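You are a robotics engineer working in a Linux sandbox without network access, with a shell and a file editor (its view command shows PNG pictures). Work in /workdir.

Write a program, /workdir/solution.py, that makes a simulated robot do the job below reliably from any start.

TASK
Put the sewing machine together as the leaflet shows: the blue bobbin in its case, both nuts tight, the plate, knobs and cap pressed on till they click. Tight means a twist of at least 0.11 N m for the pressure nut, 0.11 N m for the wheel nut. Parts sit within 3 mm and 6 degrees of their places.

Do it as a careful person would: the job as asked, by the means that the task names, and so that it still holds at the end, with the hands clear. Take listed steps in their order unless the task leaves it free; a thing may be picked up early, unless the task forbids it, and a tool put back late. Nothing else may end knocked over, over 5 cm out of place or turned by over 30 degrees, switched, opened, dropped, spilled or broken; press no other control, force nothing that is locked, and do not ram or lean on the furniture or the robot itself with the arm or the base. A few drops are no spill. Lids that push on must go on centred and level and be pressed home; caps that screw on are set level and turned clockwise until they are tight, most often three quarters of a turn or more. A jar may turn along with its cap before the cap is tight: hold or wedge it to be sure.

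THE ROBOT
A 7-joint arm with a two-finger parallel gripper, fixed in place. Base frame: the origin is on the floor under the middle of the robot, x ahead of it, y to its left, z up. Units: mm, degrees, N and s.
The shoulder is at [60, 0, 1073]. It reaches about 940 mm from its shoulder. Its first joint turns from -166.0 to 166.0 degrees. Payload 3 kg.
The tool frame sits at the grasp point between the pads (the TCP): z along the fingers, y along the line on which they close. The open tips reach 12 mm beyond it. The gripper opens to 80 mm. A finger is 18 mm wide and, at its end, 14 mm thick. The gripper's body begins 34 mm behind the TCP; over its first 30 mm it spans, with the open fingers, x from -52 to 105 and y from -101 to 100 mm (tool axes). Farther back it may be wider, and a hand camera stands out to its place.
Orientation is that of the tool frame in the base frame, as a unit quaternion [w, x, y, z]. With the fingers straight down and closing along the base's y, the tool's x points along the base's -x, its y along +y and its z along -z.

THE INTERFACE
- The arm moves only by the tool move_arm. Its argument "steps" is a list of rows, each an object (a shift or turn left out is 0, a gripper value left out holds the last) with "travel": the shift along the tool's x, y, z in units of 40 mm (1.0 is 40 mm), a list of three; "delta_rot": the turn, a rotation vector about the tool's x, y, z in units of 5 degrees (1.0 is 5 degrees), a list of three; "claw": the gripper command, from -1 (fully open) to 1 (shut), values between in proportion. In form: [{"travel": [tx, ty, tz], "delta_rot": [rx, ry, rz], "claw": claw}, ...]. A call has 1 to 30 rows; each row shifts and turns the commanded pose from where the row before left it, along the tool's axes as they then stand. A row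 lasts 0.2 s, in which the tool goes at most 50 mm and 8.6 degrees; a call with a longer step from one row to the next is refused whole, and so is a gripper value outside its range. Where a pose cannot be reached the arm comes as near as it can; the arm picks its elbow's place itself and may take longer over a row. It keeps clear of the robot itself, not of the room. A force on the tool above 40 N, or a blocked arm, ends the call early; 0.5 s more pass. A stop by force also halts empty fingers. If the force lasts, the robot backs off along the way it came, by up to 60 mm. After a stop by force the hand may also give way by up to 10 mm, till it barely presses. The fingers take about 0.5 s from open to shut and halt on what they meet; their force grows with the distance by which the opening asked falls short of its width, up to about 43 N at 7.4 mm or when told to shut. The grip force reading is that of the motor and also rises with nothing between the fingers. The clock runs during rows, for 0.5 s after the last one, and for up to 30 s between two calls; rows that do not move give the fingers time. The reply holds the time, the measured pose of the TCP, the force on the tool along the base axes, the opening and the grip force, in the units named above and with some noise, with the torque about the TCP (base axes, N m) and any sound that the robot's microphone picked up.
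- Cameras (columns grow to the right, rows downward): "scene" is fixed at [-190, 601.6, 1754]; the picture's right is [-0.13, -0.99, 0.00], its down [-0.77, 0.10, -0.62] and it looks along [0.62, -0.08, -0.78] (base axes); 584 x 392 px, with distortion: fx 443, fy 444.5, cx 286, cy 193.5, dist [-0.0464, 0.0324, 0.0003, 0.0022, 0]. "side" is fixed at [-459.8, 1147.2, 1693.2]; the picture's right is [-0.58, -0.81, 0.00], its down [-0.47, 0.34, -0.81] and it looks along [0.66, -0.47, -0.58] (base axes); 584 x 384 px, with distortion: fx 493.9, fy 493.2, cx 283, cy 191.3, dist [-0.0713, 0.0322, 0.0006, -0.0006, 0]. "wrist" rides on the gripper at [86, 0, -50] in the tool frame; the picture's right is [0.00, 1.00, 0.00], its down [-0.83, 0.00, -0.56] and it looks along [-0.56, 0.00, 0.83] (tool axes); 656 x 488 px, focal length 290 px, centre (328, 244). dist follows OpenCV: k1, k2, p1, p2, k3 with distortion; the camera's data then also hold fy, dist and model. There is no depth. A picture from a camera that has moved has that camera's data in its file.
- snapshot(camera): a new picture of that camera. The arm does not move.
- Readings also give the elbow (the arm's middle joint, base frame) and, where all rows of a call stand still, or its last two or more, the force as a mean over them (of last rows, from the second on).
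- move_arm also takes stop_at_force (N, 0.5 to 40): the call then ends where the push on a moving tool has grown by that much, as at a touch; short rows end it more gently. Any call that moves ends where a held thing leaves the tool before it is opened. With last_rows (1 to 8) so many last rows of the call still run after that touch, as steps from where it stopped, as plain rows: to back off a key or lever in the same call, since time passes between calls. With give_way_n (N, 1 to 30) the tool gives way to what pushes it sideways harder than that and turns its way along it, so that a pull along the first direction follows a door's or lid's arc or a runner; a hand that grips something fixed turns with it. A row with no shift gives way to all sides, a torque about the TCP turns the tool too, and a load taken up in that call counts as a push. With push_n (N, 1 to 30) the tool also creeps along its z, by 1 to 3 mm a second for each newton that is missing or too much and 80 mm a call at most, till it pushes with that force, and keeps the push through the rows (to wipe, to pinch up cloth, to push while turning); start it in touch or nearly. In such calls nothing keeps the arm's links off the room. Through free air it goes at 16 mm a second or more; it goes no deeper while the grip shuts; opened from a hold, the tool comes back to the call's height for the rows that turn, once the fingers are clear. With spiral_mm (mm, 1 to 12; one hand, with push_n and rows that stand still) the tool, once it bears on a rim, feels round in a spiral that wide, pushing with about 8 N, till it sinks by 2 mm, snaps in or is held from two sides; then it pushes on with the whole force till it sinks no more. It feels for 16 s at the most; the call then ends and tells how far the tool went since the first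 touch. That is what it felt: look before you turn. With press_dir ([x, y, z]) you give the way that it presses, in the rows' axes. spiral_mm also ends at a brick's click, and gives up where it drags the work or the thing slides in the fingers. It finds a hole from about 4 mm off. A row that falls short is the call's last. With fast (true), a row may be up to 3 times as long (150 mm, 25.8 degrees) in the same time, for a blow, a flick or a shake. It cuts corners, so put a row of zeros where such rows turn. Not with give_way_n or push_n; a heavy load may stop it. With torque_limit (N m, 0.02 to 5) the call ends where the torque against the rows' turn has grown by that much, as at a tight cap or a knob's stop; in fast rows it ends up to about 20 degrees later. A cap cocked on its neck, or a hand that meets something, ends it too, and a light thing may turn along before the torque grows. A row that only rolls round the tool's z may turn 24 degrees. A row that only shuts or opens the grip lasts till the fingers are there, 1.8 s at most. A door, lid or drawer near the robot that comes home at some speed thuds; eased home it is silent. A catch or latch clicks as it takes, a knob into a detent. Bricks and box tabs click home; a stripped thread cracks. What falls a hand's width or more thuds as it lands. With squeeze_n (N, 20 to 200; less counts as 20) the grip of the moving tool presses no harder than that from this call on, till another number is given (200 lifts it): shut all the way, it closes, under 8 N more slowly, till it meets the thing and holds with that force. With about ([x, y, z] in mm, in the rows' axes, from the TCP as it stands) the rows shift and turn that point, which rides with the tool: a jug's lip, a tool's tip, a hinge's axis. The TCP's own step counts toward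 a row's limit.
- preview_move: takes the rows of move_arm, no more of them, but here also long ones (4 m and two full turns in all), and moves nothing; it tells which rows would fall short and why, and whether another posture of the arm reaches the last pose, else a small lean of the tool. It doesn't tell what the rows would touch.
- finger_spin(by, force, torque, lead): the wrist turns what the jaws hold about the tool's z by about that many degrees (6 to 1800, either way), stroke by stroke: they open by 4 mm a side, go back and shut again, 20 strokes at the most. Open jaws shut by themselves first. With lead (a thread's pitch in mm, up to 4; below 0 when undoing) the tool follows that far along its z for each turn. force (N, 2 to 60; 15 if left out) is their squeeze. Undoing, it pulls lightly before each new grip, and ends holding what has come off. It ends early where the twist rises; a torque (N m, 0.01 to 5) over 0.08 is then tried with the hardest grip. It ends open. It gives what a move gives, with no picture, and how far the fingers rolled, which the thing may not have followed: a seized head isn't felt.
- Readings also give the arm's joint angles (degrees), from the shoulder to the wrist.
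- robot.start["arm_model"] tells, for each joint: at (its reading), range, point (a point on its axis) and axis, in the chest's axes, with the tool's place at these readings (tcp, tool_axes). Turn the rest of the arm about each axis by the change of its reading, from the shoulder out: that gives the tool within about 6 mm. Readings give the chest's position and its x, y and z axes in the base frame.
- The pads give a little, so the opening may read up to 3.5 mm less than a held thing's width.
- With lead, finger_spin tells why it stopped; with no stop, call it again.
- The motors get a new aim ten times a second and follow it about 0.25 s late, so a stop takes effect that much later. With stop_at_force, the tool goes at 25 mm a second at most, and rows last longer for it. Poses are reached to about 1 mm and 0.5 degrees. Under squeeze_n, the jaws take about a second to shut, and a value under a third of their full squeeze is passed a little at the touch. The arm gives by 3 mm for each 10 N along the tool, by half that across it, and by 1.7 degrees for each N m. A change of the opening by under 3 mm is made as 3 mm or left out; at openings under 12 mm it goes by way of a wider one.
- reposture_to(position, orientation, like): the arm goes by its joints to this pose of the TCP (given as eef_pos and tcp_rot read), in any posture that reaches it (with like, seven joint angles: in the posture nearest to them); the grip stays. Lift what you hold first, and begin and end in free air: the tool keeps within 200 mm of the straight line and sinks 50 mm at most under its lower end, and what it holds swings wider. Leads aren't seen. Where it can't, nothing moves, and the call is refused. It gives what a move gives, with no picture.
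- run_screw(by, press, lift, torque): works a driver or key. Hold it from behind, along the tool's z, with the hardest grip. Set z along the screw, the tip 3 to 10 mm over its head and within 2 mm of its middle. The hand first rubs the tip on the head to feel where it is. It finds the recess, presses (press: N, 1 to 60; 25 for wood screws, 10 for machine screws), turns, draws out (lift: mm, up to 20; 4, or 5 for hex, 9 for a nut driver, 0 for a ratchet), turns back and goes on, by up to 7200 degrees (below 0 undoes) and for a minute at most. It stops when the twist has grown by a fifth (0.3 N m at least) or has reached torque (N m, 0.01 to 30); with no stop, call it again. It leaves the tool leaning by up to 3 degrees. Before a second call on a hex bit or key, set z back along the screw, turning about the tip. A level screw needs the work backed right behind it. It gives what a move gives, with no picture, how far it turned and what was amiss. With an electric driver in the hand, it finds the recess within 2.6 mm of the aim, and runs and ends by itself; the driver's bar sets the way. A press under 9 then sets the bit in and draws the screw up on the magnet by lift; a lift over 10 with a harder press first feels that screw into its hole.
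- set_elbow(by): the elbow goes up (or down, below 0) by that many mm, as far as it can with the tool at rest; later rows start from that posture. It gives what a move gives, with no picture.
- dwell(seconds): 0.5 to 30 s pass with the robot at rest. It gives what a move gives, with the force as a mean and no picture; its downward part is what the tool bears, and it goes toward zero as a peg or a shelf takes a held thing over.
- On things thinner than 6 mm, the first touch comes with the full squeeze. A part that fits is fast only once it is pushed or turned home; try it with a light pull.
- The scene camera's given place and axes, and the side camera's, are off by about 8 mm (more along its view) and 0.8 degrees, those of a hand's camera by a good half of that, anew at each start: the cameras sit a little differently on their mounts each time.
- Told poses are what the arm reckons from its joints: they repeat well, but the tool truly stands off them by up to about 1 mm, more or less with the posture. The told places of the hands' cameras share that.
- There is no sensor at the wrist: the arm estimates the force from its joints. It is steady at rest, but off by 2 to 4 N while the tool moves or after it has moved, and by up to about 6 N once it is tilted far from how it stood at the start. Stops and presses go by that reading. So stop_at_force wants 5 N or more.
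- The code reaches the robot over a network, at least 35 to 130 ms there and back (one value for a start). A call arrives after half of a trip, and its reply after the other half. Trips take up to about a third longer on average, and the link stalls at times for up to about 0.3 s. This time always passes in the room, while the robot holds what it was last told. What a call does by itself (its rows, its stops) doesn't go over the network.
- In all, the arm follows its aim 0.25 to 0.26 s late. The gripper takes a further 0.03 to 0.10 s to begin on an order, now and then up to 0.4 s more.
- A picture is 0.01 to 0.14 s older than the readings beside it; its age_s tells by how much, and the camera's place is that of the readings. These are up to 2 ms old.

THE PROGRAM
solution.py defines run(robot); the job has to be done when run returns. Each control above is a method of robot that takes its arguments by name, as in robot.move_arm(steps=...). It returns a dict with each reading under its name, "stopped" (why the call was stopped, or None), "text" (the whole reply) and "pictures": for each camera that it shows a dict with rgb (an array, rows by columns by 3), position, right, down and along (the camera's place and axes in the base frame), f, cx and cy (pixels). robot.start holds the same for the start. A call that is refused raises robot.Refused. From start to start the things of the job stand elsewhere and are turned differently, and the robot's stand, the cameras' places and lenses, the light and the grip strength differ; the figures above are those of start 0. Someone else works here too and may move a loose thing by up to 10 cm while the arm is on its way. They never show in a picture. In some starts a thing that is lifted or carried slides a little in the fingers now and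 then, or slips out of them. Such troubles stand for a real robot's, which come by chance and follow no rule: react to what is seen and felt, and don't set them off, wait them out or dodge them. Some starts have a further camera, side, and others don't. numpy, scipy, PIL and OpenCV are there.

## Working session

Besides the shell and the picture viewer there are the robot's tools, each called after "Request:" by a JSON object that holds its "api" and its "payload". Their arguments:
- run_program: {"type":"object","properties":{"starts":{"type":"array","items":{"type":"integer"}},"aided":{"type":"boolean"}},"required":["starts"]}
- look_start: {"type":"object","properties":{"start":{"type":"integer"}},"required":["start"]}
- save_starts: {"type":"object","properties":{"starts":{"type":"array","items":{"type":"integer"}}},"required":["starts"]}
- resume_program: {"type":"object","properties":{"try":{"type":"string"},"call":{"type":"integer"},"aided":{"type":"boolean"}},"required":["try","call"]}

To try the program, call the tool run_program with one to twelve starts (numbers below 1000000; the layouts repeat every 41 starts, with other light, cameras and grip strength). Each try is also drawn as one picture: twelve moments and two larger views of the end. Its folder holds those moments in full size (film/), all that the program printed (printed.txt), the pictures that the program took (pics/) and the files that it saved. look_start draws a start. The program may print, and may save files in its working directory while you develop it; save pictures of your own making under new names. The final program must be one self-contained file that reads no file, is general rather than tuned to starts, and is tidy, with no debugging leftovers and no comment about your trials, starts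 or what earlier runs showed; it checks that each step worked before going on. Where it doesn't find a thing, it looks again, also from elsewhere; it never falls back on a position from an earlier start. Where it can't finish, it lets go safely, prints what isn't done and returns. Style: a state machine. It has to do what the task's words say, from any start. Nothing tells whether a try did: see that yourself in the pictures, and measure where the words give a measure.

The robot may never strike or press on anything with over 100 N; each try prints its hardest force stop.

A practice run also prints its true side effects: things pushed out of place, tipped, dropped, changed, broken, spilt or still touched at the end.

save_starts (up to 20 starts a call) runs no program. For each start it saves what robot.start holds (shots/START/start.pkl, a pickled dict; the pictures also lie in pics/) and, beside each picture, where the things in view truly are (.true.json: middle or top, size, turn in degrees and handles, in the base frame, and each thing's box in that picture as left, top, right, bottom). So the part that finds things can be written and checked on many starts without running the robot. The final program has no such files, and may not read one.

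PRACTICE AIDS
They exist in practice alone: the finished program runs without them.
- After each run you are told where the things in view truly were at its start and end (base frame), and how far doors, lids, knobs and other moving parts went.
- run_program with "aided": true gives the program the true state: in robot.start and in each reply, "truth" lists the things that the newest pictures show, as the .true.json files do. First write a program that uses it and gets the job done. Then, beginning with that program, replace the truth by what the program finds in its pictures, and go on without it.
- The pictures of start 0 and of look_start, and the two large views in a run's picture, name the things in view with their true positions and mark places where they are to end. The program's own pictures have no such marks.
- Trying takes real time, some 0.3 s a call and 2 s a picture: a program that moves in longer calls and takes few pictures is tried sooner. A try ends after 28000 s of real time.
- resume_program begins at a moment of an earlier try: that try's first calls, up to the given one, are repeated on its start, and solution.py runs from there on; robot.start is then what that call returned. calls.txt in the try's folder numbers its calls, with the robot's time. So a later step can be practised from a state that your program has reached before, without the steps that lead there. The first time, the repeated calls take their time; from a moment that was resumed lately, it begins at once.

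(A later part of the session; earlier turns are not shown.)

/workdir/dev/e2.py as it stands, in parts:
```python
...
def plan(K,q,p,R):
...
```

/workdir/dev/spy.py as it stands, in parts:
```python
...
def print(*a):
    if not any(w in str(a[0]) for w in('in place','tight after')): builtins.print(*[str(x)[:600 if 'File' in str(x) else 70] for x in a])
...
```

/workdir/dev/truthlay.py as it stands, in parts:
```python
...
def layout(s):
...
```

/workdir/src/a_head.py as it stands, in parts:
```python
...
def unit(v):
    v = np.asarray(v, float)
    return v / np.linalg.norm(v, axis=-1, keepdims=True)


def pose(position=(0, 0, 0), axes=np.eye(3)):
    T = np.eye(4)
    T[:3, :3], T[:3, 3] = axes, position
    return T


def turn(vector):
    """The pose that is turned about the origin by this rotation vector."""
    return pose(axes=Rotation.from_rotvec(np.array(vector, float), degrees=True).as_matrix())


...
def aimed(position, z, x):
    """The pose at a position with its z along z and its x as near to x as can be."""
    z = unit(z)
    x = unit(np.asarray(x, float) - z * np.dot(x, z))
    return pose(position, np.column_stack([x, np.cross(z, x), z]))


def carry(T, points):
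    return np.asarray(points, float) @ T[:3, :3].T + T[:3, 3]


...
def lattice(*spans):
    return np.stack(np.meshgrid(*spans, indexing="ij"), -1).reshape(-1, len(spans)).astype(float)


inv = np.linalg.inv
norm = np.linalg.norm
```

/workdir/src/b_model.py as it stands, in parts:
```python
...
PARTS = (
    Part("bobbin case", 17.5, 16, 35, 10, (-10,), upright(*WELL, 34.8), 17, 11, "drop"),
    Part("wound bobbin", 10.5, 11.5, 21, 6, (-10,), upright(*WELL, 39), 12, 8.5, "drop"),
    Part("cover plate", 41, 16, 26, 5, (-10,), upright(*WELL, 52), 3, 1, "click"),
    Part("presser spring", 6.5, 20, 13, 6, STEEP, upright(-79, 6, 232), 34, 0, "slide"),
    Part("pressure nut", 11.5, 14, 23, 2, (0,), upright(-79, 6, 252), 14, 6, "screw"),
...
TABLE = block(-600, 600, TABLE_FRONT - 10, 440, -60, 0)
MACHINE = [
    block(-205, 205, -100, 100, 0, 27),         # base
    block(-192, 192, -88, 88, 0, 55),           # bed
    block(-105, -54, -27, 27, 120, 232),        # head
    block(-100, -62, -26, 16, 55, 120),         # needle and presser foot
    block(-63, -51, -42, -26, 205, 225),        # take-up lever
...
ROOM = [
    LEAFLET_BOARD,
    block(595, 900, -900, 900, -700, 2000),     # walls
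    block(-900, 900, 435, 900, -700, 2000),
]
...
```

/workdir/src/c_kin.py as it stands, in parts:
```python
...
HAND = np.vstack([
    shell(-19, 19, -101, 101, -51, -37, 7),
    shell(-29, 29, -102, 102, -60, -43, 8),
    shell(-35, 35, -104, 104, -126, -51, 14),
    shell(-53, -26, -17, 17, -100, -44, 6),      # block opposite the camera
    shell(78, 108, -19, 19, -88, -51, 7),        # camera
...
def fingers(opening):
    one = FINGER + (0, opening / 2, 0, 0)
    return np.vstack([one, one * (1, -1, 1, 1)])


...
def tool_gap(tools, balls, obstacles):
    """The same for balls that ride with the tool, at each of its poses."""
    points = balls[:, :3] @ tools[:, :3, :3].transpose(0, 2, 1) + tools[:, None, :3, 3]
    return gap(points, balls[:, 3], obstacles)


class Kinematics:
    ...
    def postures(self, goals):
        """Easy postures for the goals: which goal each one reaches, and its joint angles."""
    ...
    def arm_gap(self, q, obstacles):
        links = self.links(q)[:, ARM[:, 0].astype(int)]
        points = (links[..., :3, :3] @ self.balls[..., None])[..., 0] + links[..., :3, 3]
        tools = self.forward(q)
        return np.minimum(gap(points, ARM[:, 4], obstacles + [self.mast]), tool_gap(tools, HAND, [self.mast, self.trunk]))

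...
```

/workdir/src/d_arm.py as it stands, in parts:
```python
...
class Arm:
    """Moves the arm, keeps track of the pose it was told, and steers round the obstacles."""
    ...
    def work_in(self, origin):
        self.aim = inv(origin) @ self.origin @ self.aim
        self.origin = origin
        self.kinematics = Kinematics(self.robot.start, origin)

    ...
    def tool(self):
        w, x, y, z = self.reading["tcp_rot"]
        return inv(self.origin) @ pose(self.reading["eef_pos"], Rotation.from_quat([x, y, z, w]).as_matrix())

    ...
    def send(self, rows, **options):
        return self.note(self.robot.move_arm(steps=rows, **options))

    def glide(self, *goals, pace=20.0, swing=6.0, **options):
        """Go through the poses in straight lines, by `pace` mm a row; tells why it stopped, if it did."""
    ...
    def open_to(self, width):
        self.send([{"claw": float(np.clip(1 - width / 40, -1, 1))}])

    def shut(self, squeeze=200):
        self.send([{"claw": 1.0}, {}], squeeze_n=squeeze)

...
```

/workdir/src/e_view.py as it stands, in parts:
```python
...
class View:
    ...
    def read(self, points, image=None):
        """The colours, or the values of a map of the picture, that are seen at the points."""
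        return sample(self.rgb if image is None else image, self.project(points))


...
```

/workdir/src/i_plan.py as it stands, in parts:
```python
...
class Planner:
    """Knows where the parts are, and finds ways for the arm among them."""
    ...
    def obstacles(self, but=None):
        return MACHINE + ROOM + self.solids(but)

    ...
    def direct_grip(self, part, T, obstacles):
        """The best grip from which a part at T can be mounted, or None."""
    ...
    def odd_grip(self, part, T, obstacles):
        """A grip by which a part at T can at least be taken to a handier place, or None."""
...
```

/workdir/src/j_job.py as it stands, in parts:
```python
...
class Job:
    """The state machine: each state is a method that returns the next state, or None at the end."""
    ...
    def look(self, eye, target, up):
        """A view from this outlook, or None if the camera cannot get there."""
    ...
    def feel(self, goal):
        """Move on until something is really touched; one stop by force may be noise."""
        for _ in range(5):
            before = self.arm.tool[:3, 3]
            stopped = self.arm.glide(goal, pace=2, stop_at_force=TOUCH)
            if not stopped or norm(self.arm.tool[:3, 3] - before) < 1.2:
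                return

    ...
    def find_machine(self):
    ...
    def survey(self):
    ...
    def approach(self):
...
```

```bash
cd /workdir; cat dev/spy.py dev/lib.py dev/mk.sh dev/sp.sh dev/t7.py; ls dev runs
```

```text
# ---- development only
import pickle, traceback
np.set_printoptions(suppress=True,precision=2,linewidth=220)
STATES=('find_machine','survey','search','choose','approach','grasp','lift','set_down','bring','insert','press','spin','stroke','release','verify','back_off')
class Spy(Job):
    def __init__(s,robot):
        s.log=[]; s.truth={}; s.state=''; s.calls=0; s.lines=[]; s.trace=[]; s.t_lift=0
        Job.__init__(s,Tap(robot,s))
    def say(s,*a): s.lines.append(' '.join(str(x) for x in a))
    def snap(s):
        v=Job.snap(s); d=s.robot.last
        s.log.append(dict(name=s.state+(' '+s.part.name if s.part else ''),pic=d['pictures']['wrist'],tcp=v.tcp,opening=v.opening,aim=s.arm.aim,truth=d.get('truth'),origin=s.arm.origin,hold=s.hold,loose={p.name:T for p,T in s.plan.loose.items()},mounted=[p.name for p in s.plan.mounted],call=s.calls))
        for t in d.get('truth') or []:
            o=s.truth.get(t['name']); s.truth[t['name']]=t
            if o and (norm(np.subtract(o['centre'],t['centre']))>2.5 or abs(o['tilt']-t['tilt'])>5) and not (s.part and t['name']==s.part.name and s.state in('insert','verify','set_down')):
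                s.say('   !moved',t['name'],carry(inv(s.arm.origin),o['centre']).round(),'->',carry(inv(s.arm.origin),t['centre']).round(),'tilt',t['tilt'],'in',s.state)
        return v
    def true(s,p): t=s.truth.get(p.name); return (carry(inv(s.arm.origin),t['centre']),t['tilt']) if t else (np.zeros(3),-1)
    def check_hold(s):
        Job.check_hold(s); H,D,sc=s.seen_hold; c,tilt=s.true(s.part); tr=carry(inv(s.arm.tool@H),c)-Z*s.part.height/2; est=(inv(H)@s.hold)[:3,3]
        s.say('   SLID' if norm(tr)>2 or norm(est)>2 else '   hold',s.part.name,D[:3,3],turn_of(D)[1].round(1),round(sc,2),'t%.0f'%(s.arm.reading['time']-s.t_lift),'est',est,'true',tr,tilt)
    def after_setback(s,t):
        s.say('   TROUBLE',t,s.arm.reading['time']); return Job.after_setback(s,t)
    def run(s):
        for n in STATES:
            if hasattr(s,n): setattr(s,n,s.wrap(n,getattr(s,n)))
        try: Job.run(s)
        except Exception: print(traceback.format_exc()[-600:])
        finally: s.save()
    def save(s):
        open('spy.txt','w').write('\n'.join(s.lines)+'\n')
        pickle.dump(dict(log=s.log,trace=s.trace,origin=s.arm.origin,error=s.lens.error,mount=s.lens.mount),open('log.pkl','wb'))
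    def wrap(s,n,f):
        def g():
            s.state=n
            if n=='lift': s.t_lift=s.arm.reading['time']
            try: return f()
            finally:
                o=''
                if n=='survey': o=f'{s.arm.origin[:3,3]} found {len(s.plan.loose)}'
                if n=='choose' and s.grip: o=f'lean {np.degrees(np.arccos(np.clip(-s.grip.hold[2,2],-1,1))):.0f} direct {s.grip.direct} cost {s.grip.way.cost:.1f}'
                if n=='grasp': o=f'w{s.arm.opening} g{s.arm.reading["gripper_force"]}'
                if n in('insert','press') and s.hold is not None: o=f'h{s.height():.1f} F{s.arm.force@s.part.seat[:3,:3]} off{s.offset}'
                if n=='stroke': o=np.array(s.twists[0])
                if n=='verify' and hasattr(s,'seen_seat'): d,sc,sh=s.seen_seat; c,tilt=s.true(s.part); o=f'{d} {sc:.2f} shift {None if sh is None else (sh[:2,3],turn_of(sh)[2].round(2))} true {carry(inv(s.part.seat),c)-Z*s.part.height/2} {tilt}'
                if o is not None and (len(o) or n in('set_down','back_off','spin')): s.say(f'#{s.calls} {n} {s.part.name if s.part else ""}',o)
        return g
class Tap:
    def __init__(s,robot,spy): s.r=robot; s.spy=spy; s.start=robot.start; s.Refused=robot.Refused
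    def __getattr__(s,n):
        def f(**k):
            t0=s.spy.arm.reading['time']
            try: s.last=d=getattr(s.r,n)(**k)
            except s.Refused as e:
                s.spy.say('   REFUSED',n,s.spy.state,str(e)[:200],s.spy.arm.joints,np.round(k.get('like',0))); raise
            s.spy.calls+=1
            s.spy.trace.append((s.spy.calls,s.spy.state,s.spy.part.name if s.spy.part else '',n,{x:k[x] for x in k if x!='steps'},len(k.get('steps',())),{x:d[x] for x in d if x not in('pictures','truth','text')}))
            if 'left the tool' in str(d.get('stopped')): s.spy.say('   SLIP',s.spy.part.name,'carried %.1f..%.1f s'%(t0-s.spy.t_lift,d['time']-s.spy.t_lift),'at',carry(inv(s.spy.arm.origin),d['eef_pos']).round())
            if d.get('heard') or (d.get('stopped') and 'as much as was asked' not in d['stopped']) or 'spiral_mm' in k:
                s.spy.say(f'   #{s.spy.calls} {s.spy.state} {n}',d.get('heard') or '',(d.get('stopped') or '')[:110],{x:d[x] for x in d if x not in ('stops so far','time','eef_pos','tcp_rot','ft_force','mean force','ft_torque','gripper_force','joint angles','elbow','chest position','chest axes',"joints allow a turn about the tool's z of",'text','stopped','pictures','truth','taken','heard')})
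            return d
        return f
import builtins
def print(*a):
    if not any(w in str(a[0]) for w in('in place','tight after')): builtins.print(*[str(x)[:600 if 'File' in str(x) else 70] for x in a])
def run(robot): Spy(robot).run()
import glob as _g, sys, pickle, json, time
for _f in sorted(_g.glob('/workdir/src/[a-y]_*.py')): exec(compile(open(_f).read(),_f,'exec'))
sys.path.insert(0,'/workdir/dev'); from mont import mont
exec(open('/workdir/dev/truthlay.py').read())
np.set_printoptions(suppress=True,precision=2,linewidth=200)
def load(run):
    D=pickle.load(open(f'/workdir/runs/{run}/log.pkl','rb'))
    lens=Lens.__new__(Lens); lens.mount=D['mount']; lens.error=D['error']; V=[]
    for l in D['log']:
        v=lens.settle(View(l['pic'],l['tcp'],l['opening']),D['origin']); v.name=l['name']; v.log=l; V.append(v)
    return D,lens,V
BY={p.name:p for p in PARTS}
def u8(x): return np.clip(x,0,255).astype(np.uint8)
def crop(v,P,half,size=300):
    c=v.project(P); r=half*290/norm(P-v.eye); g=np.linspace(-r,r,size); gx,gy=np.meshgrid(g,g)
    im=u8(cv2.remap(v.rgb,(gx+c[0]).astype(np.float32),(gy+c[1]).astype(np.float32),cv2.INTER_CUBIC))
    return im,(lambda uv:(uv-c+r)*(size-1)/(2*r))
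def show(v,p,T,solids=(),size=300,zoom=1.4):
    im,f=crop(v,carry(T,Z*p.height/2),max(p.radius,p.height/2)*zoom+3,size)
    pts,_=outline(p,carry(inv(T),v.eye)); W=carry(T,pts); W=W[v.sees(W,solids)]
    for u in f(v.project(W)): cv2.circle(im,(int(round(u[0])),int(round(u[1]))),1,(255,0,255),-1)
    return im
def truth_of(D,first=True):
    th={}
    for l in D['log']:
        if first and l['name']!='survey': continue
        for t in l.get('truth') or []: th[t['name']]=t
    out={}
    for p in PARTS:
        if p.name in th:
            t=th[p.name]; T=inv(D['origin'])@pose(t['centre'])@turn(Z*t['yaw']); T[2,3]=0; out[p]=T
    return out
cd /workdir; cat src/[a-y]_*.py "$@" > solution.py; python3 -m py_compile solution.py && python3 -m pyflakes solution.py 2>/dev/null | grep -v redefinition; rm -rf __pycache__; true
#!/bin/sh
# notable lines of the spy logs
for d in "$@"; do echo "== $d"; grep -v "choose\|^#[0-9]* \(grasp\|insert\|press\|verify\|spin\|survey\|back_off\|set_down\)\|^   hold\|press move_arm snap\|finger_spin" $d/spy.txt | sed 's/; the commanded pose.*{/ {/; s/; the commanded pose.*one//; s/np.float64//; s/array//' | cut -c1-170 | head -${N:-25}; done
exec(open('/workdir/dev/lib.py').read())
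class R:
    def __init__(s,st): s.start=st
rng=[int(a) for a in sys.argv[1:]]
for s in rng:
    st,M,loose=layout(s); A=Arm(R(st)); A.work_in(M); P=Planner(A); P.loose=dict(loose); out=f'{s:2d} n{len(loose)}'; t=time.time()
    def stage(p):
        g=P.odd_grip(p,P.loose[p],P.obstacles(p))
        if not g: return f' [{p.name}: NO GRIP]'
        G=g.way.track[-1]; o=f' [{p.name} w{g.width:.0f} lean{np.degrees(np.arccos(-G[2,2])):.0f} tilt{np.degrees(np.arcsin(G[2,1])):.0f} c{g.way.cost:.1f}'
        try: w=P.handy_place(p,g.hold,g.width)
        except Trouble: return o+' NO PLACE]'
        P.loose[p]=w.track[-1]@g.hold; return o+f' ->{P.loose[p][:2,3].round()}]'
    for p in PARTS:
        if p is WHEEL:
            for q in P.shut_in_by_wheel(): out+=' early'+stage(q)
        if p in P.loose:
            g=P.direct_grip(p,P.loose[p],P.obstacles(p))
            if not g: out+=stage(p); g=P.direct_grip(p,P.loose[p],P.obstacles(p))
            if g: out+=f' {np.degrees(np.arccos(-g.hold[2,2])):.0f}:{g.way.cost:.0f}'
            del P.loose[p]
        P.mounted.append(p)
    print(out,f't{time.time()-t:.0f}',flush=True)
dev:
ba0.py
ba1.py
ba2.py
base.py
coarse.pkl
coarse.py
col.py
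drawlay.py
e1.py
e2.py
e3.py
e4.py
ef.py
geo.py
job0.py
kin.py
lay.pkl
lib.py
mk.sh
mont.py
p1.py
p2.py
p3.py
p4.py
p5.py
p6.py
p7.py
p8.py
p9.py
pl.py
pr.sh
prof.py
reach.py
sp.sh
spy.py
t1.py
t2.py
t3.py
t4.py
t5.py
t6.py
t7.py
t8.py
truthlay.py
views24.pkl

runs:
004_start9
005_start24
006_start24
007_start24
008_start24
009_start24
010_start0
010_start10
010_start24
011_start24
012_start29
013_start29
014_start29
015_start29
016_start0
016_start12
016_start17
016_start23
016_start25
016_start27
016_start3
016_start39
016_start4
016_start40
016_start5
016_start9
017_start12
017_start24
018_start12
018_start24
018_start29
018_start3
019_start12
020_start12
020_start24
020_start29
020_start3
021_start24
022_start0
022_start10
022_start23
022_start27
022_start40
022_start5
022_start7
022_start9
```

View /workdir/start0/pics/000_scene.png

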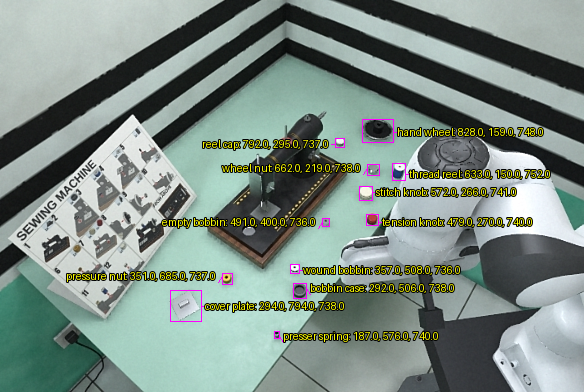

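```bash
cd /workdir; cat dev/truthlay.py dev/mont.py dev/drawlay.py; ls runs/022_start0 runs/022_start0/pics | head -30; N=40 dev/sp.sh runs/022_*
```

```text
import glob,json,pickle
LAY=pickle.load(open('/workdir/dev/lay.pkl','rb'))
def layout(s):
    st=pickle.load(open(f'/workdir/shots/{s}/start.pkl','rb'))
    th={}
    for f in glob.glob(f'/workdir/shots/{s}/pics/*.true.json'):
        for t in json.load(open(f))['things']: th[t['name']]=t
    c,yaw=LAY[s%41]
    if 'sewing machine' in th: c=th['sewing machine']['centre']; yaw=th['sewing machine']['yaw']
    M=pose((c[0],c[1],730))@turn(Z*yaw)
    loose={p:inv(M)@pose((*th[p.name]['centre'][:2],730))@turn(Z*th[p.name]['yaw']) for p in PARTS if p.name in th}
    return st,M,loose
import pickle,sys
from PIL import Image, ImageDraw
def mont(ims,cols,scale=1,labels=None,out='/tmp/a.png'):
    ims=[Image.fromarray(i) if not isinstance(i,Image.Image) else i for i in ims]
    W=int(max(i.size[0] for i in ims)*scale);H=int(max(i.size[1] for i in ims)*scale)
    M=Image.new('RGB',(W*cols,H*((len(ims)+cols-1)//cols))); D=ImageDraw.Draw(M)
    for k,i in enumerate(ims):
        M.paste(i.resize((int(i.size[0]*scale),int(i.size[1]*scale)),Image.BICUBIC),((k%cols)*W,(k//cols)*H))
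        if labels: D.text(((k%cols)*W+3,(k//cols)*H+3),str(labels[k]),fill=(255,255,0))
    M.save(out)
import sys
for f in ('a_head','b_model','c_kin'): exec(open(f'/workdir/src/{f}.py').read())
exec(open('/workdir/dev/truthlay.py').read())
sys.path.insert(0,'/workdir/dev'); from mont import mont
ims=[]; S=[int(a) for a in sys.argv[1:]]
for s in S:
    st,M,loose=layout(s); K=Kinematics(st,M)
    im=np.full((300,600,3),255,np.uint8); P=lambda x,y:(int(300+x*.55),int(130-y*.55))
    for cx,cy,cz,hx,hy,hz,r in MACHINE+ROOM[:2]: cv2.rectangle(im,P(cx-hx,cy-hy),P(cx+hx,cy+hy),(120,120,120))
    for r in (780,880): cv2.circle(im,P(*K.shoulder[:2]),int(r*.55),(255,0,0))
    for i,(p,T) in enumerate(loose.items()):
        if i==2: cv2.polylines(im,[np.array([P(*carry(T,[a*30,b*28,0])[:2]) for a,b in((1,1),(1,-1),(-1,-1),(-1,1))])],True,(0,0,0)); cv2.line(im,P(*carry(T,[0,13,0])[:2]),P(*carry(T,[0,-13,0])[:2]),(0,0,255),2)
        else: cv2.circle(im,P(*T[:2,3]),int(p.radius*.55),(0,0,0))
        cv2.putText(im,p.name[:2]+p.name.split()[1][0],P(T[0,3]+p.radius,T[1,3]),0,.35,(0,0,200))
    cv2.putText(im,f'{s} sh {K.shoulder[:2].round()}',(5,290),0,.45,(200,0,0)); ims.append(im)
mont(ims,3)
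runs/022_start0:
calls.txt
film
film.png
log.pkl
pics
printed.txt
solution.py
spy.txt

runs/022_start0/pics:
000_scene.json
000_scene.png
000_side.json
000_side.png
000_wrist.json
000_wrist.png
006_wrist.json
006_wrist.png
010_wrist.json
010_wrist.png
018_wrist.json
018_wrist.png
027_wrist.json
027_wrist.png
033_wrist.json
033_wrist.png
037_wrist.json
037_wrist.png
043_wrist.json
== runs/022_start0
   !moved cover plate [-400.   -6.    8.] -> [ -79. -189.    8.] tilt 0 in approach
#635 stroke wheel nut [ 0.02  0.08  0.02 -0.08 -0.11  0.01  0.04 -0.   -0.05 -0.05 -0.03 -0.08 -0.08  0.01 -0.08 -0.04  0.04 -0.02 -0.08 -0.06 -0.04 -0.09  0.   -0.01 -0.
  0.1   0.19  0.09  0.15  0.25]
   TROUBLE it is not between the fingers 1124.5
   TROUBLE it is not between the fingers 1150.4
   TROUBLE it is not between the fingers 1173.9
   TROUBLE it is not between the fingers 1197.1
   TROUBLE it is not between the fingers 1221.1
   TROUBLE it is not between the fingers 1245.9
   TROUBLE it is not between the fingers 1271.5
   TROUBLE it is not between the fingers 1295.1
== runs/022_start10
   SLID bobbin case [-3.4   0.   -3.72] -5.7 0.44 t10 est [-0.56  0.   -2.19] true [-0.54  0.1  -0.72] 0
   SLID cover plate [ 1.05  0.   -2.48] 3.0 0.72 t10 est [ 0.18  0.   -2.89] true [ 0.19  0.05 -3.52] 0
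   TROUBLE it is not between the fingers 256.6
   TROUBLE it does not come tight 593.0
   !moved pressure nut [-79.   6. 313.] -> [-80.   5. 259.] tilt 0 in search
   TROUBLE it is no longer where it was 655.2
   TROUBLE it is no longer where it was 724.5
   TROUBLE the hand cannot get at it 796.0
   TROUBLE the hand cannot get at it 796.0
   TROUBLE the hand cannot get at it 796.0
   TROUBLE the hand cannot get at it 796.0
== runs/022_start23
   !moved wound bobbin [-320.  -20.    6.] -> [ -42. -220.    6.] tilt 0 in approach
   !moved cover plate [-364. -126.    8.] -> [-393.  -51.    8.] tilt 0 in grasp
   TROUBLE it is not between the fingers 181.7
   !moved cover plate [-393.  -51.    8.] -> [420. -54.   8.] tilt 0 in approach
   SLID hand wheel [4.08 0.   0.43] -6.8 0.51 t9 est [ 3.71  0.   -0.14] true [ 2.39  0.03 -1.11] 79
   #349 insert move_arm  stopped in row 3: it sank and bears again, or is held from two sides {'grip_width': 32.6, 'the tool went since the first touch': [-2.0, 1.0, -0.9
   #351 insert move_arm  stopped in row 3: it sank and bears again, or is held from two sides {'grip_width': 32.9, 'the tool went since the first touch': [-0.3, 0.1, -0.1
   TROUBLE it stops 25 mm short 651.5
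   !moved hand wheel [266.  -0. 197.] -> [419. -40.  18.] tilt 0 in approach
   SLID hand wheel [ 0.62  0.   -0.29] 2.3 0.48 t8 est [ 0.3   0.   -0.36] true [ 0.46 -0.2  -2.08] 90
== runs/022_start27
   !moved cover plate [-306.   49.    8.] -> [-340. -188.    8.] tilt 0 in approach
   TROUBLE it is not between the fingers 268.9
   TROUBLE it is not between the fingers 289.2
   TROUBLE it is not between the fingers 309.2
   TROUBLE it is not between the fingers 329.2
   TROUBLE it is not between the fingers 349.3
   TROUBLE it is not between the fingers 369.3
   TROUBLE it is not between the fingers 389.4
   TROUBLE it is not between the fingers 409.5
== runs/022_start40
   SLID bobbin case [-2.57  0.   -3.48] -6.0 0.39 t10 est [-0.42  0.   -2.32] true [0.91 0.53 0.88] 0
   SLID stitch knob [3.48 0.   0.49] -6.3 0.6 t12 est [ 2.71  0.   -0.85] true [ 1.36 -0.06 -0.24] 86
   !moved tension knob [ -61. -172.   11.] -> [  -2. -126.   11.] tilt 0 in approach
   TROUBLE it is no longer where it was 475.0
   SLID wheel nut [ 2.85  0.   -1.11] -3.7 0.61 t14 est [ 1.83  0.   -2.21] true [ 1.31 -0.1  -1.7 ] 88
#677 stroke wheel nut [ 0.04  0.05 -0.01  0.04  0.01 -0.05  0.11 -0.03  0.03 -0.03  0.04  0.05  0.07 -0.    0.07  0.    0.03 -0.01  0.01  0.05  0.08  0.04  0.01  0.03 -0.
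  0.09  0.07  0.15  0.16  0.16  0.21  0.13  0.18  0.18  0.2   0.18  0.25]
   #780 insert move_arm snap stopped in row 4: the force on the tool changed by as much as was asked {'grip_width': 24.9, 'stopped in row 4': "the force on the tool chang
== runs/022_start5
   !moved bobbin case [-382.    4.    8.] -> [ 140. -212.    8.] tilt 0 in approach
   SLID bobbin case [-3.59  0.   -3.72] -5.5 0.39 t11 est [-0.56  0.   -2.33] true [ 0.26  0.54 -1.22] 0
   SLID cover plate [ 1.47  0.   -2.32] 2.1 0.71 t8 est [ 0.24  0.   -2.82] true [-0.96 -0.36 -2.73] 1
   SLID presser spring [-4.59  0.   -8.11] -1.0 0.65 t10 est [-0.76  0.   -5.85] true [ 0.14 -0.07 -4.3 ] 0
   TROUBLE it is not between the fingers 318.4
   TROUBLE it is not between the fingers 341.6
   TROUBLE it is not between the fingers 364.5
   TROUBLE it is not between the fingers 388.5
   TROUBLE it is not between the fingers 414.2
   TROUBLE it is not between the fingers 437.6
   TROUBLE it is not between the fingers 461.3
   TROUBLE it is not between the fingers 483.6
== runs/022_start7
   SLID bobbin case [-3.16  0.   -3.88] -5.3 0.37 t12 est [-0.52  0.   -2.4 ] true [-0.32  0.22 -1.21] 0
   !moved cover plate [ -48. -184.    7.] -> [-319. -189.    7.] tilt 0 in approach
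   SLIP cover plate carried 1.4..2.9 s at [-320. -190.   74.]
   #133 lift move_arm  stopped in row 5: the held thing left the tool {'grip_width': 0.0, 'stopped in row 5': 'the held thing left the tool'}
   TROUBLE a move was stopped: stopped in row 5: the held thing left the tool 178.8
   TROUBLE it is not between the fingers 237.2
   TROUBLE it is not between the fingers 255.8
   TROUBLE it is not between the fingers 274.2
   TROUBLE it is not between the fingers 292.7
   TROUBLE it is not between the fingers 311.1
   TROUBLE it is not between the fingers 329.6
   TROUBLE it is not between the fingers 348.0
   TROUBLE it is not between the fingers 366.6
== runs/022_start9
   SLID bobbin case [-2.59  0.   -3.31] -5.7 0.37 t9 est [-0.42  0.   -2.21] true [-0.91  0.58 -0.92] 0
   REFUSED reposture_to approach it found no way there; nothing moved [ -15.6   19.4   17.2   91.7  -91.6   22.5 -133.4] [ -45.   46.   34.   55.  -66.   17. -197.]
   SLID hand wheel [ 5.36  0.   -0.31] -8.9 0.6 t9 est [ 5.13  0.   -0.9 ] true [ 2.69  0.34 -1.34] 79
   #296 insert move_arm  stopped in row 3: it sank and bears again, or is held from two sides {'grip_width': 32.8, 'the tool went since the first touch': [0.0, 5.2, -2.4]
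   #298 insert move_arm  stopped in row 3: it sank and bears again, or is held from two sides {'grip_width': 32.8, 'the tool went since the first touch': [0.7, 0.3, -0.1]
   TROUBLE it stops 24 mm short 570.3
   !moved hand wheel [265.   1. 198.] -> [-299. -173.   18.] tilt 0 in approach
   SLIP hand wheel carried 1.3..2.6 s at [-299. -171.   81.]
   #319 lift move_arm  stopped in row 5: the held thing left the tool {'grip_width': 0.0, 'stopped in row 5': 'the held thing left the tool'}
   TROUBLE a move was stopped: stopped in row 5: the held thing left the tool 597.7
   !moved hand wheel [-299. -173.   18.] -> [-295. -174.   18.] tilt 0 in search
   SLID hand wheel [ 5.81  0.   -1.11] -0.0 0.1 t11 est [ 4.45  0.   -3.43] true [13.3   0.35  1.63] 39
   #348 insert move_arm   {'grip_width': 32.8, 'the tool went since the first touch': [-0.8, 0.7, -0.9]}
   #351 insert move_arm   {'grip_width': 32.8, 'the tool went since the first touch': [1.1, 0.0, 1.1]}
   TROUBLE it stops 34 mm short 675.6
   !moved hand wheel [268.   7. 189.] -> [-299. -190.   18.] tilt 180 in approach
   TROUBLE it is no longer where it was 698.2
   TROUBLE the fingers met something on their way down 717.3
   TROUBLE the fingers met something on their way down 734.0
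   TROUBLE the fingers met something on their way down 750.0
   TROUBLE the fingers met something on their way down 766.1
```

```bash
cd /workdir; grep -l "left the tool" runs/*/calls.txt runs/*/printed.txt runs/*/spy.txt 2>/dev/null; grep -h "left the tool" runs/*/calls.txt | cut -c1-200 | head -20; grep -h "SLIP" runs/*/spy.txt runs/*/printed.txt; head -5 runs/022_start7/calls.txt
```

```text
runs/011_start24/printed.txt
runs/013_start29/printed.txt
runs/017_start12/printed.txt
runs/017_start24/printed.txt
runs/020_start24/printed.txt
runs/017_start12/spy.txt
runs/017_start24/spy.txt
runs/020_start24/spy.txt
runs/022_start7/spy.txt
runs/022_start9/spy.txt
   SLIP cover plate carried 24.3..27.4 s at [-283.  -87.  129.]
   SLIP cover plate carried 1.4..2.9 s at [-320. -190.   74.]
   SLIP hand wheel carried 1.3..2.6 s at [-299. -171.   81.]
1 2.0 s reposture_to
2 3.8 s reposture_to
3 4.5 s move_arm
4 4.6 s snapshot
5 6.4 s reposture_to
```

```bash
cd /workdir; cat dev/p9.py; echo ------; cat dev/p8.py
```

```text
np.set_printoptions(suppress=True,precision=2,linewidth=200)
def run(robot):
    job=Job(robot); job.find_machine(); job.survey(); arm=job.arm; plan=job.plan
    spot=np.array([-300,-170,0.])
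    for w,lean,tilt in((35,0,0),(0,0,0),(35,-10,0),(35,30,0),(35,45,0),(35,-30,0),(35,0,12),(35,57,0),(35,65,0)):
        s,c=np.sin(np.radians(lean)),np.cos(np.radians(lean))
        G=pose(Z*25)@turn(X*tilt)@aimed((0,0,0),(s,0,-c),(c,0,s))
        tracks=[[pose(spot+Z*h)@turn(Z*y)@G for h in(50,10)] for y in YAWS]
        way=plan.best_way(tracks,HAND,plan.obstacles(),least=-5)
        if not way: print('no way',lean); continue
        job.travel(way); arm.open_to(w); arm.glide(way.track[1],pace=8)
        job.feel(pose(Z*-32)@way.track[1]); arm.send([{}]*3)
        T=arm.tool; F=fingers(arm.opening)
        print(w,lean,tilt,'tcp z',T[2,3].round(2),'F',arm.force,'Tq',arm.torque,'finger low',(carry(T,F[:,:3])[:,2]-F[:,3]).min().round(1),'hand low',(carry(T,HAND[:,:3])[:,2]-HAND[:,3]).min().round(1))
        arm.glide(way.track[0],pace=8)
------


import pickle
np.set_printoptions(suppress=True,precision=0,linewidth=200)
def run(robot):
    job=Job(robot); job.find_machine(); arm=job.arm; K=arm.kinematics; obs=MACHINE+ROOM+[TABLE]
    rng=np.random.default_rng(1); out=[]; n=0
    drift=np.zeros(7)
    while n<420:
        drift=0.8*drift+rng.normal(0,1,7)*(5,4,9,4,14,7,14)
        q=np.clip(arm.joints+drift,K.low+4,K.high-4); q[3]=max(q[3],28)
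        T=K.forward(q)[0]
        if arm.gaps(np.linspace(arm.joints,q,4)[1:],obs).min()<50 or T[2,2]>0.5 or norm(T[:2,3])>450 or T[2,3]>560:
            drift*=-0.3; continue
        n+=1; q0=arm.joints
        try: arm.reposture(T,q,0); out.append((1,q0,q,arm.joints,arm.reading['time']))
        except robot.Refused as e: out.append((0,q0,q,str(e),0)); drift*=-0.5
        except Trouble as e: print(e); break
    pickle.dump(out,open('out.pkl','wb')); print(sum(o[0] for o in out),len(out))
```

```bash
cd /workdir; for r in 011_start24 013_start29 017_start12 017_start24 020_start24; do echo == $r; grep -h -B1 -A3 "left the tool" runs/$r/printed.txt runs/$r/spy.txt 2>/dev/null | cut -c1-220 | head -12; done
```

```text
== 011_start24
  fit3 [0.54 0.   0.  ] 0.7 hold [ 1.85  0.25 19.34] nominal [ 2.68 -0.   19.21]
  lift t95.4 w0.0 g32.7 ['stopped in row 4: the held thing left the tool; the commanded pose is now the measured one'] ['stopped in row 4']
   lifted [1.05 0.55 1.4 ] 0.41 w 0.0
  posture [115.26  34.99 -46.98 121.54  24.75  40.73  97.93] [114.1  34.1 -45.8 121.8  23.2  40.3  99. ]
   brought [ 1.25 -2.34  1.63] 0.25 w 0.0
--
  fit3 [0.   0.06 0.  ] 0.64 hold [ 2.59  0.22 17.99] nominal [ 2.51 -0.   18.22]
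  lift t122.5 w0.0 g32.3 ['stopped in row 4: the held thing left the tool; the commanded pose is now the measured one'] ['stopped in row 4']
   lifted [-2.88 -2.6  -2.58] 0.07 w 0.0
  posture [114.21  34.15 -46.12 121.57  23.4   40.86  98.65] [112.9  33.3 -44.7 121.9  21.7  40.2  99.7]
   brought [ 0.91 -2.39 -2.12] 0.46 w 0.0
== 013_start29
  turn t772.6 w30.8 g24.2 at[ 4.91 -7.54  6.51] ax[0.38 0.43] F[-14.8  -17.33  -2.18] T[-0.36  0.    0.16] [] []
  turn t782.5 w0.0 g17.1 at[14.66 -6.22 14.56] ax[0.38 0.66] F[-2.   -2.97  0.57] T[-0.03 -0.02 -0.01] ['stopped in row 12: the held thing left the tool; the commanded pose is now the measured one'] ['stopped in row 12']
  open t783.6 w40.0 g0.0 [] []
  truth [-0.21  1.66  2.26] 90 -135.0
empty bobbin lean 0 [ 80.78  32.43  -2.87 117.2    3.04  30.44  93.75]
== 017_start12
bobbin case: in place
wound bobbin: the arm was stopped on its way: the held thing left the tool; the commanded pose is now the measured one
wound bobbin: the arm was stopped on its way: stopped in row 22: the force on the tool passed its limit at 61 N (the readings are from after the stop); the commanded pose is now the measured one
cover plate: it stops 4 mm short
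cover plate: the arm was stopped on its way: the force on the tool passed its limit at 44 N (the readings are from after the stop); the commanded pose is now the measured one
--
cover plate: it does not click
cover plate: the arm was stopped on its way: the held thing left the tool; the commanded pose is now the measured one
cover plate: it is no longer where it was
Not done: cover plate, presser spring, pressure nut, stitch knob, tension knob, hand wheel, wheel nut, empty bobbin, thread reel, reel cap
--
#78 grasp wound bobbin w19.6 g31.1
== 017_start24
cover plate: it does not click
cover plate: the arm was stopped on its way: the held thing left the tool; the commanded pose is now the measured one
Not done: cover plate, presser spring, pressure nut, stitch knob, tension knob, hand wheel, wheel nut, empty bobbin, thread reel, reel cap
--
#356 back_off cover plate 
   #360 set_down reposture_to  the held thing left the tool; the commanded pose is now the measured one {'grip_width': 0.0}
#360 set_down cover plate 
   TROUBLE the arm was stopped on its way: the held thing left the tool; the commanded pose is now the measured one 549.4
== 020_start24
cover plate: it stops 7 mm short
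cover plate: the arm was stopped on its way: the held thing left the tool; the commanded pose is now the measured one
cover plate: in place
presser spring: in place
pressure nut: tight after 6.1 turns
--
   SLIP cover plate carried 24.3..27.4 s at [-283.  -87.  129.]
   #143 set_down reposture_to thud the held thing left the tool; the commanded pose is now the measured one {'grip_width': 0.0}
#143 set_down cover plate 
   TROUBLE the arm was stopped on its way: the held thing left the tool; the commanded pose is now the measured one 206.8
#143 back_off cover plate 
   !moved cover plate [-154.  -13.   96.] -> [-287.  -85.    8.] tilt 0 in search
```

```bash
cd /workdir; cat > dev/p10.py <<'EOF'


np.set_printoptions(suppress=True,precision=1,linewidth=200)
import pickle
def run(robot):
    job=Job(robot); job.find_machine(); job.survey(); arm=job.arm; plan=job.plan; out=[]; pics=[]
    def truth(part):
        arm.send([{}]); d=robot.snapshot(camera='wrist')
        pics.append(dict(name=part.name,pic=d['pictures']['wrist'],tcp=np.array(arm.reading['eef_pos']),opening=arm.opening,truth=d['truth']))
        for t in d['truth']:
            if t['name']==part.name: return carry(inv(arm.origin),t['centre']),t['tilt']
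        return None,None
    for part in [PARTS[k] for k in (1,3,4,6,8,9,10,11,5,0,2,7)]:
        if part not in plan.loose: continue
        job.part=part; n=0
        try:
            job.grip=plan.direct_grip(part,plan.loose[part],plan.obstacles(part))
            if not job.grip: continue
            job.approach()
            top,above,goal=job.grip.way.track
            arm.glide(above,goal,pace=10)
            for n in range(14):
                arm.shut(); t0=arm.reading['time']
                if arm.opening<5: break
                s=arm.glide(pose(Z*15)@goal,pace=5) or arm.glide(top,pace=10) or arm.glide(pose(Z*230)@goal,pace=15) or arm.glide(top,pace=20)
                if s:
                    h=arm.tool[2,3]-goal[2,3]; t=arm.reading['time']-t0; arm.open_to(80)
                    c,tilt=truth(part)
                    p=goal[:3,3]*(1,1,0); toward=unit((arm.kinematics.shoulder-p)*(1,1,0))
                    job.look(p+toward*90+Z*330,p,-toward); c,tilt=truth(part)
                    print(part.name,'cycle',n,'slip h %.0f t %.1f'%(h,t),s[:20],'->',None if c is None else (c-p).round(),tilt)
                    break
                arm.glide(pose(Z*10)@goal,pace=10); job.feel(pose(Z*-1)@goal); arm.open_to(part.width+10); arm.glide(goal,pace=3)
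            else:
                arm.glide(top,pace=10)
            out.append(n+1)
            if arm.tool[2,3]<top[2,3]-5: arm.open_to(part.width+10); arm.glide(top,pace=10)
        except (Trouble,robot.Refused) as e: print(part.name,e)
    print(out)
    pickle.dump(dict(log=pics,origin=arm.origin,error=job.lens.error,mount=job.lens.mount),open('log.pkl','wb'))
EOF
sh dev/mk.sh dev/p10.py
```

```text
(no output)
```

Request:
{"api": "run_program", "payload": {"starts": [7,24], "aided": true}}

```text
start 7: the program ran to its end; ended at 1027 s after 695 calls; force stops 0; side effects: sewing reel on the floor; picture: runs/023_start7/film.png
truly, at the start (base frame, mm): bobbin case middle [343.0, 330.0, 738.0], turned -63.0 degrees; wound bobbin middle [316.0, 605.0, 736.0], turned 152.0 degrees; presser spring middle [397.0, 441.0, 740.0], turned -57.0 degrees; hand wheel middle [777.0, 42.0, 748.0], turned 52.0 degrees; thread reel middle [331.0, 400.0, 752.0], turned -156.0 degrees; empty bobbin middle [368.0, 618.0, 736.0], turned 154.0 degrees; cover plate middle [452.0, 313.0, 738.0], turned 119.0 degrees; pressure nut middle [395.0, 377.0, 737.0], turned 101.0 degrees; tension knob middle [554.0, 245.0, 740.0], turned 73.0 degrees; stitch knob middle [634.0, 111.0, 741.0], turned 113.0 degrees; wheel nut middle [818.0, 174.0, 738.0], turned -153.0 degrees; reel cap middle [617.0, 191.0, 737.0], turned -112.0 degrees
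truly, at the end (base frame, mm): bobbin case middle [349.0, 313.0, 738.0], turned -54.0 degrees; wound bobbin middle [320.0, 613.0, 736.0], turned 156.0 degrees; presser spring middle [415.0, 454.0, 740.0], turned -70.0 degrees; hand wheel middle [777.0, 40.0, 748.0], turned 41.0 degrees; thread reel middle [-5.0, 359.0, 16.0], turned -98.0 degrees; empty bobbin middle [333.0, 559.0, 736.0], turned 147.0 degrees; cover plate middle [451.0, 311.0, 738.0], turned 120.0 degrees; pressure nut middle [390.0, 382.0, 737.0], turned 90.0 degrees; tension knob middle [558.0, 253.0, 740.0], turned 72.0 degrees; stitch knob middle [564.0, 145.0, 749.0], turned 62.0 degrees; wheel nut middle [818.0, 170.0, 738.0], turned -153.0 degrees; reel cap middle [617.0, 190.0, 737.0], turned -123.0 degrees; sewing machine middle [615.0, 410.0, 872.0], turned -45.0 degrees
presser spring cycle 2 slip h 170 t 6.4 stopped in row 4: th -> [ 4. 22. 10.] 180
pressure nut cycle 3 slip h 147 t 7.1 stopped in row 5: th -> [-7.  0.  7.] 0
empty bobbin it is no longer where it was
thread reel cycle 3 slip h 153 t 6.7 stopped in row 5: th -> [-209. -266. -714.] 90
reel cap cycle 7 slip h 62 t 7.7 stopped in row 9: th -> [ 0. -1.  7.] 0
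stitch knob cycle 1 slip h 219 t 5.1 stopped in row 12: t -> [-74. -25.  19.] 90
bobbin case it is no longer where it was
cover plate cycle 1 slip h 232 t 5.6 stopped in row 12: t -> [ 0. -2.  8.] 0
hand wheel cycle 5 slip h 139 t 4.2 stopped in row 6: th -> [ 3. -2. 18.] 0
[3, 3, 4, 14, 14, 4, 8, 2, 2, 6]

start 24: the program ran to its end; ended at 1625 s after 1054 calls; force stops 0; side effects: none; picture: runs/023_start24/film.png
truly, at the start (base frame, mm): bobbin case middle [119.0, 477.0, 738.0], turned -115.0 degrees; wound bobbin middle [275.0, 317.0, 736.0], turned 88.0 degrees; presser spring middle [296.0, 188.0, 740.0], turned 79.0 degrees; hand wheel middle [553.0, 122.0, 748.0], turned -140.0 degrees; thread reel middle [409.0, 96.0, 752.0], turned 155.0 degrees; empty bobbin middle [201.0, 654.0, 736.0], turned -79.0 degrees; cover plate middle [121.0, 624.0, 738.0], turned -159.0 degrees; pressure nut middle [320.0, 235.0, 737.0], turned 108.0 degrees; tension knob middle [257.0, 251.0, 740.0], turned -166.0 degrees; stitch knob middle [678.0, 308.0, 741.0], turned 118.0 degrees; wheel nut middle [569.0, -7.0, 738.0], turned 54.0 degrees; reel cap middle [675.0, 189.0, 737.0], turned -156.0 degrees; sewing machine middle [403.0, 410.0, 872.0], turned -45.0 degrees
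truly, at the end (base frame, mm): bobbin case middle [123.0, 474.0, 738.0], turned -120.0 degrees; wound bobbin middle [273.0, 315.0, 736.0], turned 90.0 degrees; presser spring middle [296.0, 188.0, 740.0], turned 88.0 degrees; hand wheel middle [561.0, 126.0, 748.0], turned -142.0 degrees; thread reel middle [407.0, 94.0, 752.0], turned 160.0 degrees; empty bobbin middle [207.0, 653.0, 736.0], turned -85.0 degrees; cover plate middle [121.0, 624.0, 738.0], turned -159.0 degrees; pressure nut middle [317.0, 234.0, 737.0], turned 122.0 degrees; tension knob middle [258.0, 246.0, 740.0], turned -167.0 degrees; stitch knob middle [655.0, 308.0, 741.0], turned 98.0 degrees; wheel nut middle [570.0, -7.0, 738.0], turned 60.0 degrees; reel cap middle [670.0, 190.0, 737.0], turned -154.0 degrees; sewing machine middle [403.0, 410.0, 872.0], turned -45.0 degrees
presser spring cycle 2 slip h 56 t 2.4 stopped in row 4: th -> [ 1. -1. 10.] 0
pressure nut cycle 4 slip h 197 t 5.1 stopped in row 10: t -> [-2. -2.  7.] 0
empty bobbin cycle 4 slip h 52 t 2.3 stopped in row 4: th -> [5. 3. 6.] 0
reel cap cycle 3 slip h 87 t 7.8 stopped in row 8: th -> [-3. -2.  7.] 0
stitch knob cycle 8 slip h 127 t 7.0 stopped in row 6: th -> [-19. -17.  11.] 0
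cover plate no free way for the arm
hand wheel cycle 2 slip h 55 t 2.3 stopped in row 4: th -> [ 2.  9. 18.] 0
[14, 3, 5, 14, 14, 5, 14, 4, 9, 14, 3]
```

```bash
cd /workdir; cat > dev/d1.py <<'EOF'
exec(open('/workdir/dev/lib.py').read())
class R:
    def __init__(s,st): s.start=st
rng=np.random.default_rng(0)
def gp(part,lean,tilt,dx,slack=8,over=3.0):
    # highest grip at which the upper pad still overlaps the flank by `over`
    Rm=turn(X*tilt)@aimed((0,0,0),(np.sin(np.radians(lean)),0,-np.cos(np.radians(lean))),(np.cos(np.radians(lean)),0,np.sin(np.radians(lean))))
    w=part.width/2
    up=carry(Rm,lattice((-9,9),(-w,w),(12,)))       # inner corners when shut
    low=carry(Rm,lattice((-9,9),(-w-slack/2-14,w+slack/2+14),(12,)))[:,2].min()
    side=up[np.sign(up[:,1])==np.sign(tilt+1e-9)]
    c=side[side[:,2].argmin()]
    z=part.height-over-c[2]
    if z+low<1.2: return None
    return pose((-c[0]+dx,0,z))@Rm
for s,name in((3,None),(17,None),(4,None)):
    st,M,loose=layout(s); A=Arm(R(st)); A.work_in(M); P=Planner(A); P.loose=dict(loose); K=A.kinematics
    for p in PARTS:
        if p in loose and not P.direct_grip(p,loose[p],P.obstacles(p)) and not P.odd_grip(p,loose[p],P.obstacles(p)):
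            T=loose[p]; print(s,p.name,T[:2,3],'shoulder',K.shoulder)
            obs=MACHINE+ROOM; C=[];G=[]
            for k in range(12000):
                yaw,lean,tilt=rng.uniform(0,360),rng.uniform(-35,55),rng.uniform(-16,16)
                g=gp(p,lean,tilt,0,over=3+5*abs(np.sin(np.radians(lean))))
                if g is not None: C.append((yaw,lean,tilt)); G.append(pose(T[:3,3])@turn(Z*yaw)@g)
            C=np.array(C);G=np.array(G)
            room=np.minimum(tool_gap(G,np.vstack([HAND,fingers(p.width+8)]),obs),tool_gap(G,HAND,[TABLE]))
            w=G[:,:3,3]-210*G[:,:3,2]; ok=(room>-3)&(norm(w-K.shoulder,axis=1)<719+88)
            C,G,room=C[ok],G[ok],room[ok]; print(len(C))
            o=np.argsort(-room)[:600]; C,G,room=C[o],G[o],room[o]
            i,q=K.postures(G); print(len(set(i)),'reached')
            if not len(i): continue
            ag=K.arm_gap(q,obs+[TABLE]); sc=np.minimum(room[i],ag-3)
            for k in np.argsort(-sc)[:6]: print(C[i[k]],'hand',room[i[k]].round(1),'arm',ag[k].round(1),q[k].round())
EOF
time python3 dev/d1.py
```

```text
3 wound bobbin [-256.55   42.94] shoulder [ 197.55 -682.56  342.9 ]
72
23 reached
[140.24  20.99  -7.31] hand 4.3 arm 33.1 [  74.   88.   11.   28.  -14.   42. -196.]
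[140.24  20.99  -7.31] hand 4.3 arm 34.4 [  75.   88.    8.   28.  -10.   42. -197.]
[140.24  20.99  -7.31] hand 4.3 arm 32.5 [  73.   88.   13.   28.  -16.   42. -196.]
[125.63  22.25  -6.17] hand 1.0 arm 40.6 [  76.   86.    6.   32.  -15.   40. -178.]
[125.63  22.25  -6.17] hand 1.0 arm 41.3 [  78.   86.   -1.   33.   -6.   39. -180.]
[137.97  26.33  -7.29] hand 0.3 arm 30.9 [  72.   80.    9.   46.  -12.   27. -193.]
17 wound bobbin [-242.     91.02] shoulder [  97.34 -682.63  343.3 ]
102
51 reached
[130.43  17.96  -7.45] hand 3.1 arm 22.1 [  65.   82.    9.   38.  -14.   41. -192.]
[130.43  17.96  -7.45] hand 3.1 arm 26.0 [  68.   82.    2.   39.   -6.   41. -195.]
[130.43  17.96  -7.45] hand 3.1 arm 20.2 [  64.   82.   13.   38.  -19.   42. -191.]
[129.37  17.24  -4.72] hand 3.0 arm 20.6 [  65.   86.   11.   30.  -13.   47. -193.]
[129.37  17.24  -4.72] hand 3.0 arm 21.8 [  66.   86.    8.   30.  -10.   46. -194.]
[129.37  17.24  -4.72] hand 3.0 arm 19.9 [  64.   87.   13.   30.  -16.   47. -193.]
4 wheel nut [177.93 149.5 ] shoulder [ -52.74 -632.69  343.2 ]
911
516 reached
[322.63 -19.66  -0.22] hand 2.2 arm -26.9 [ 21.  85.  14.  29.   6.  62. -78.]
[322.63 -19.66  -0.22] hand 2.2 arm -27.7 [ 22.  85.  11.  29.   9.  62. -79.]
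[315.03 -21.25  -2.71] hand 2.0 arm -28.5 [ 24.  81.   4.  35.  19.  59. -75.]
[322.63 -19.66  -0.22] hand 2.2 arm -28.7 [ 23.  85.   8.  29.  13.  62. -80.]
[306.23 -20.75  -6.88] hand 8.8 arm -29.3 [ 23.  85.   7.  28.  16.  62. -64.]
[322.63 -19.66  -0.22] hand 2.2 arm -29.4 [ 24.  85.   5.  28.  16.  63. -80.]
real	0m21.821s
user	0m20.293s
sys	0m0.742s
```

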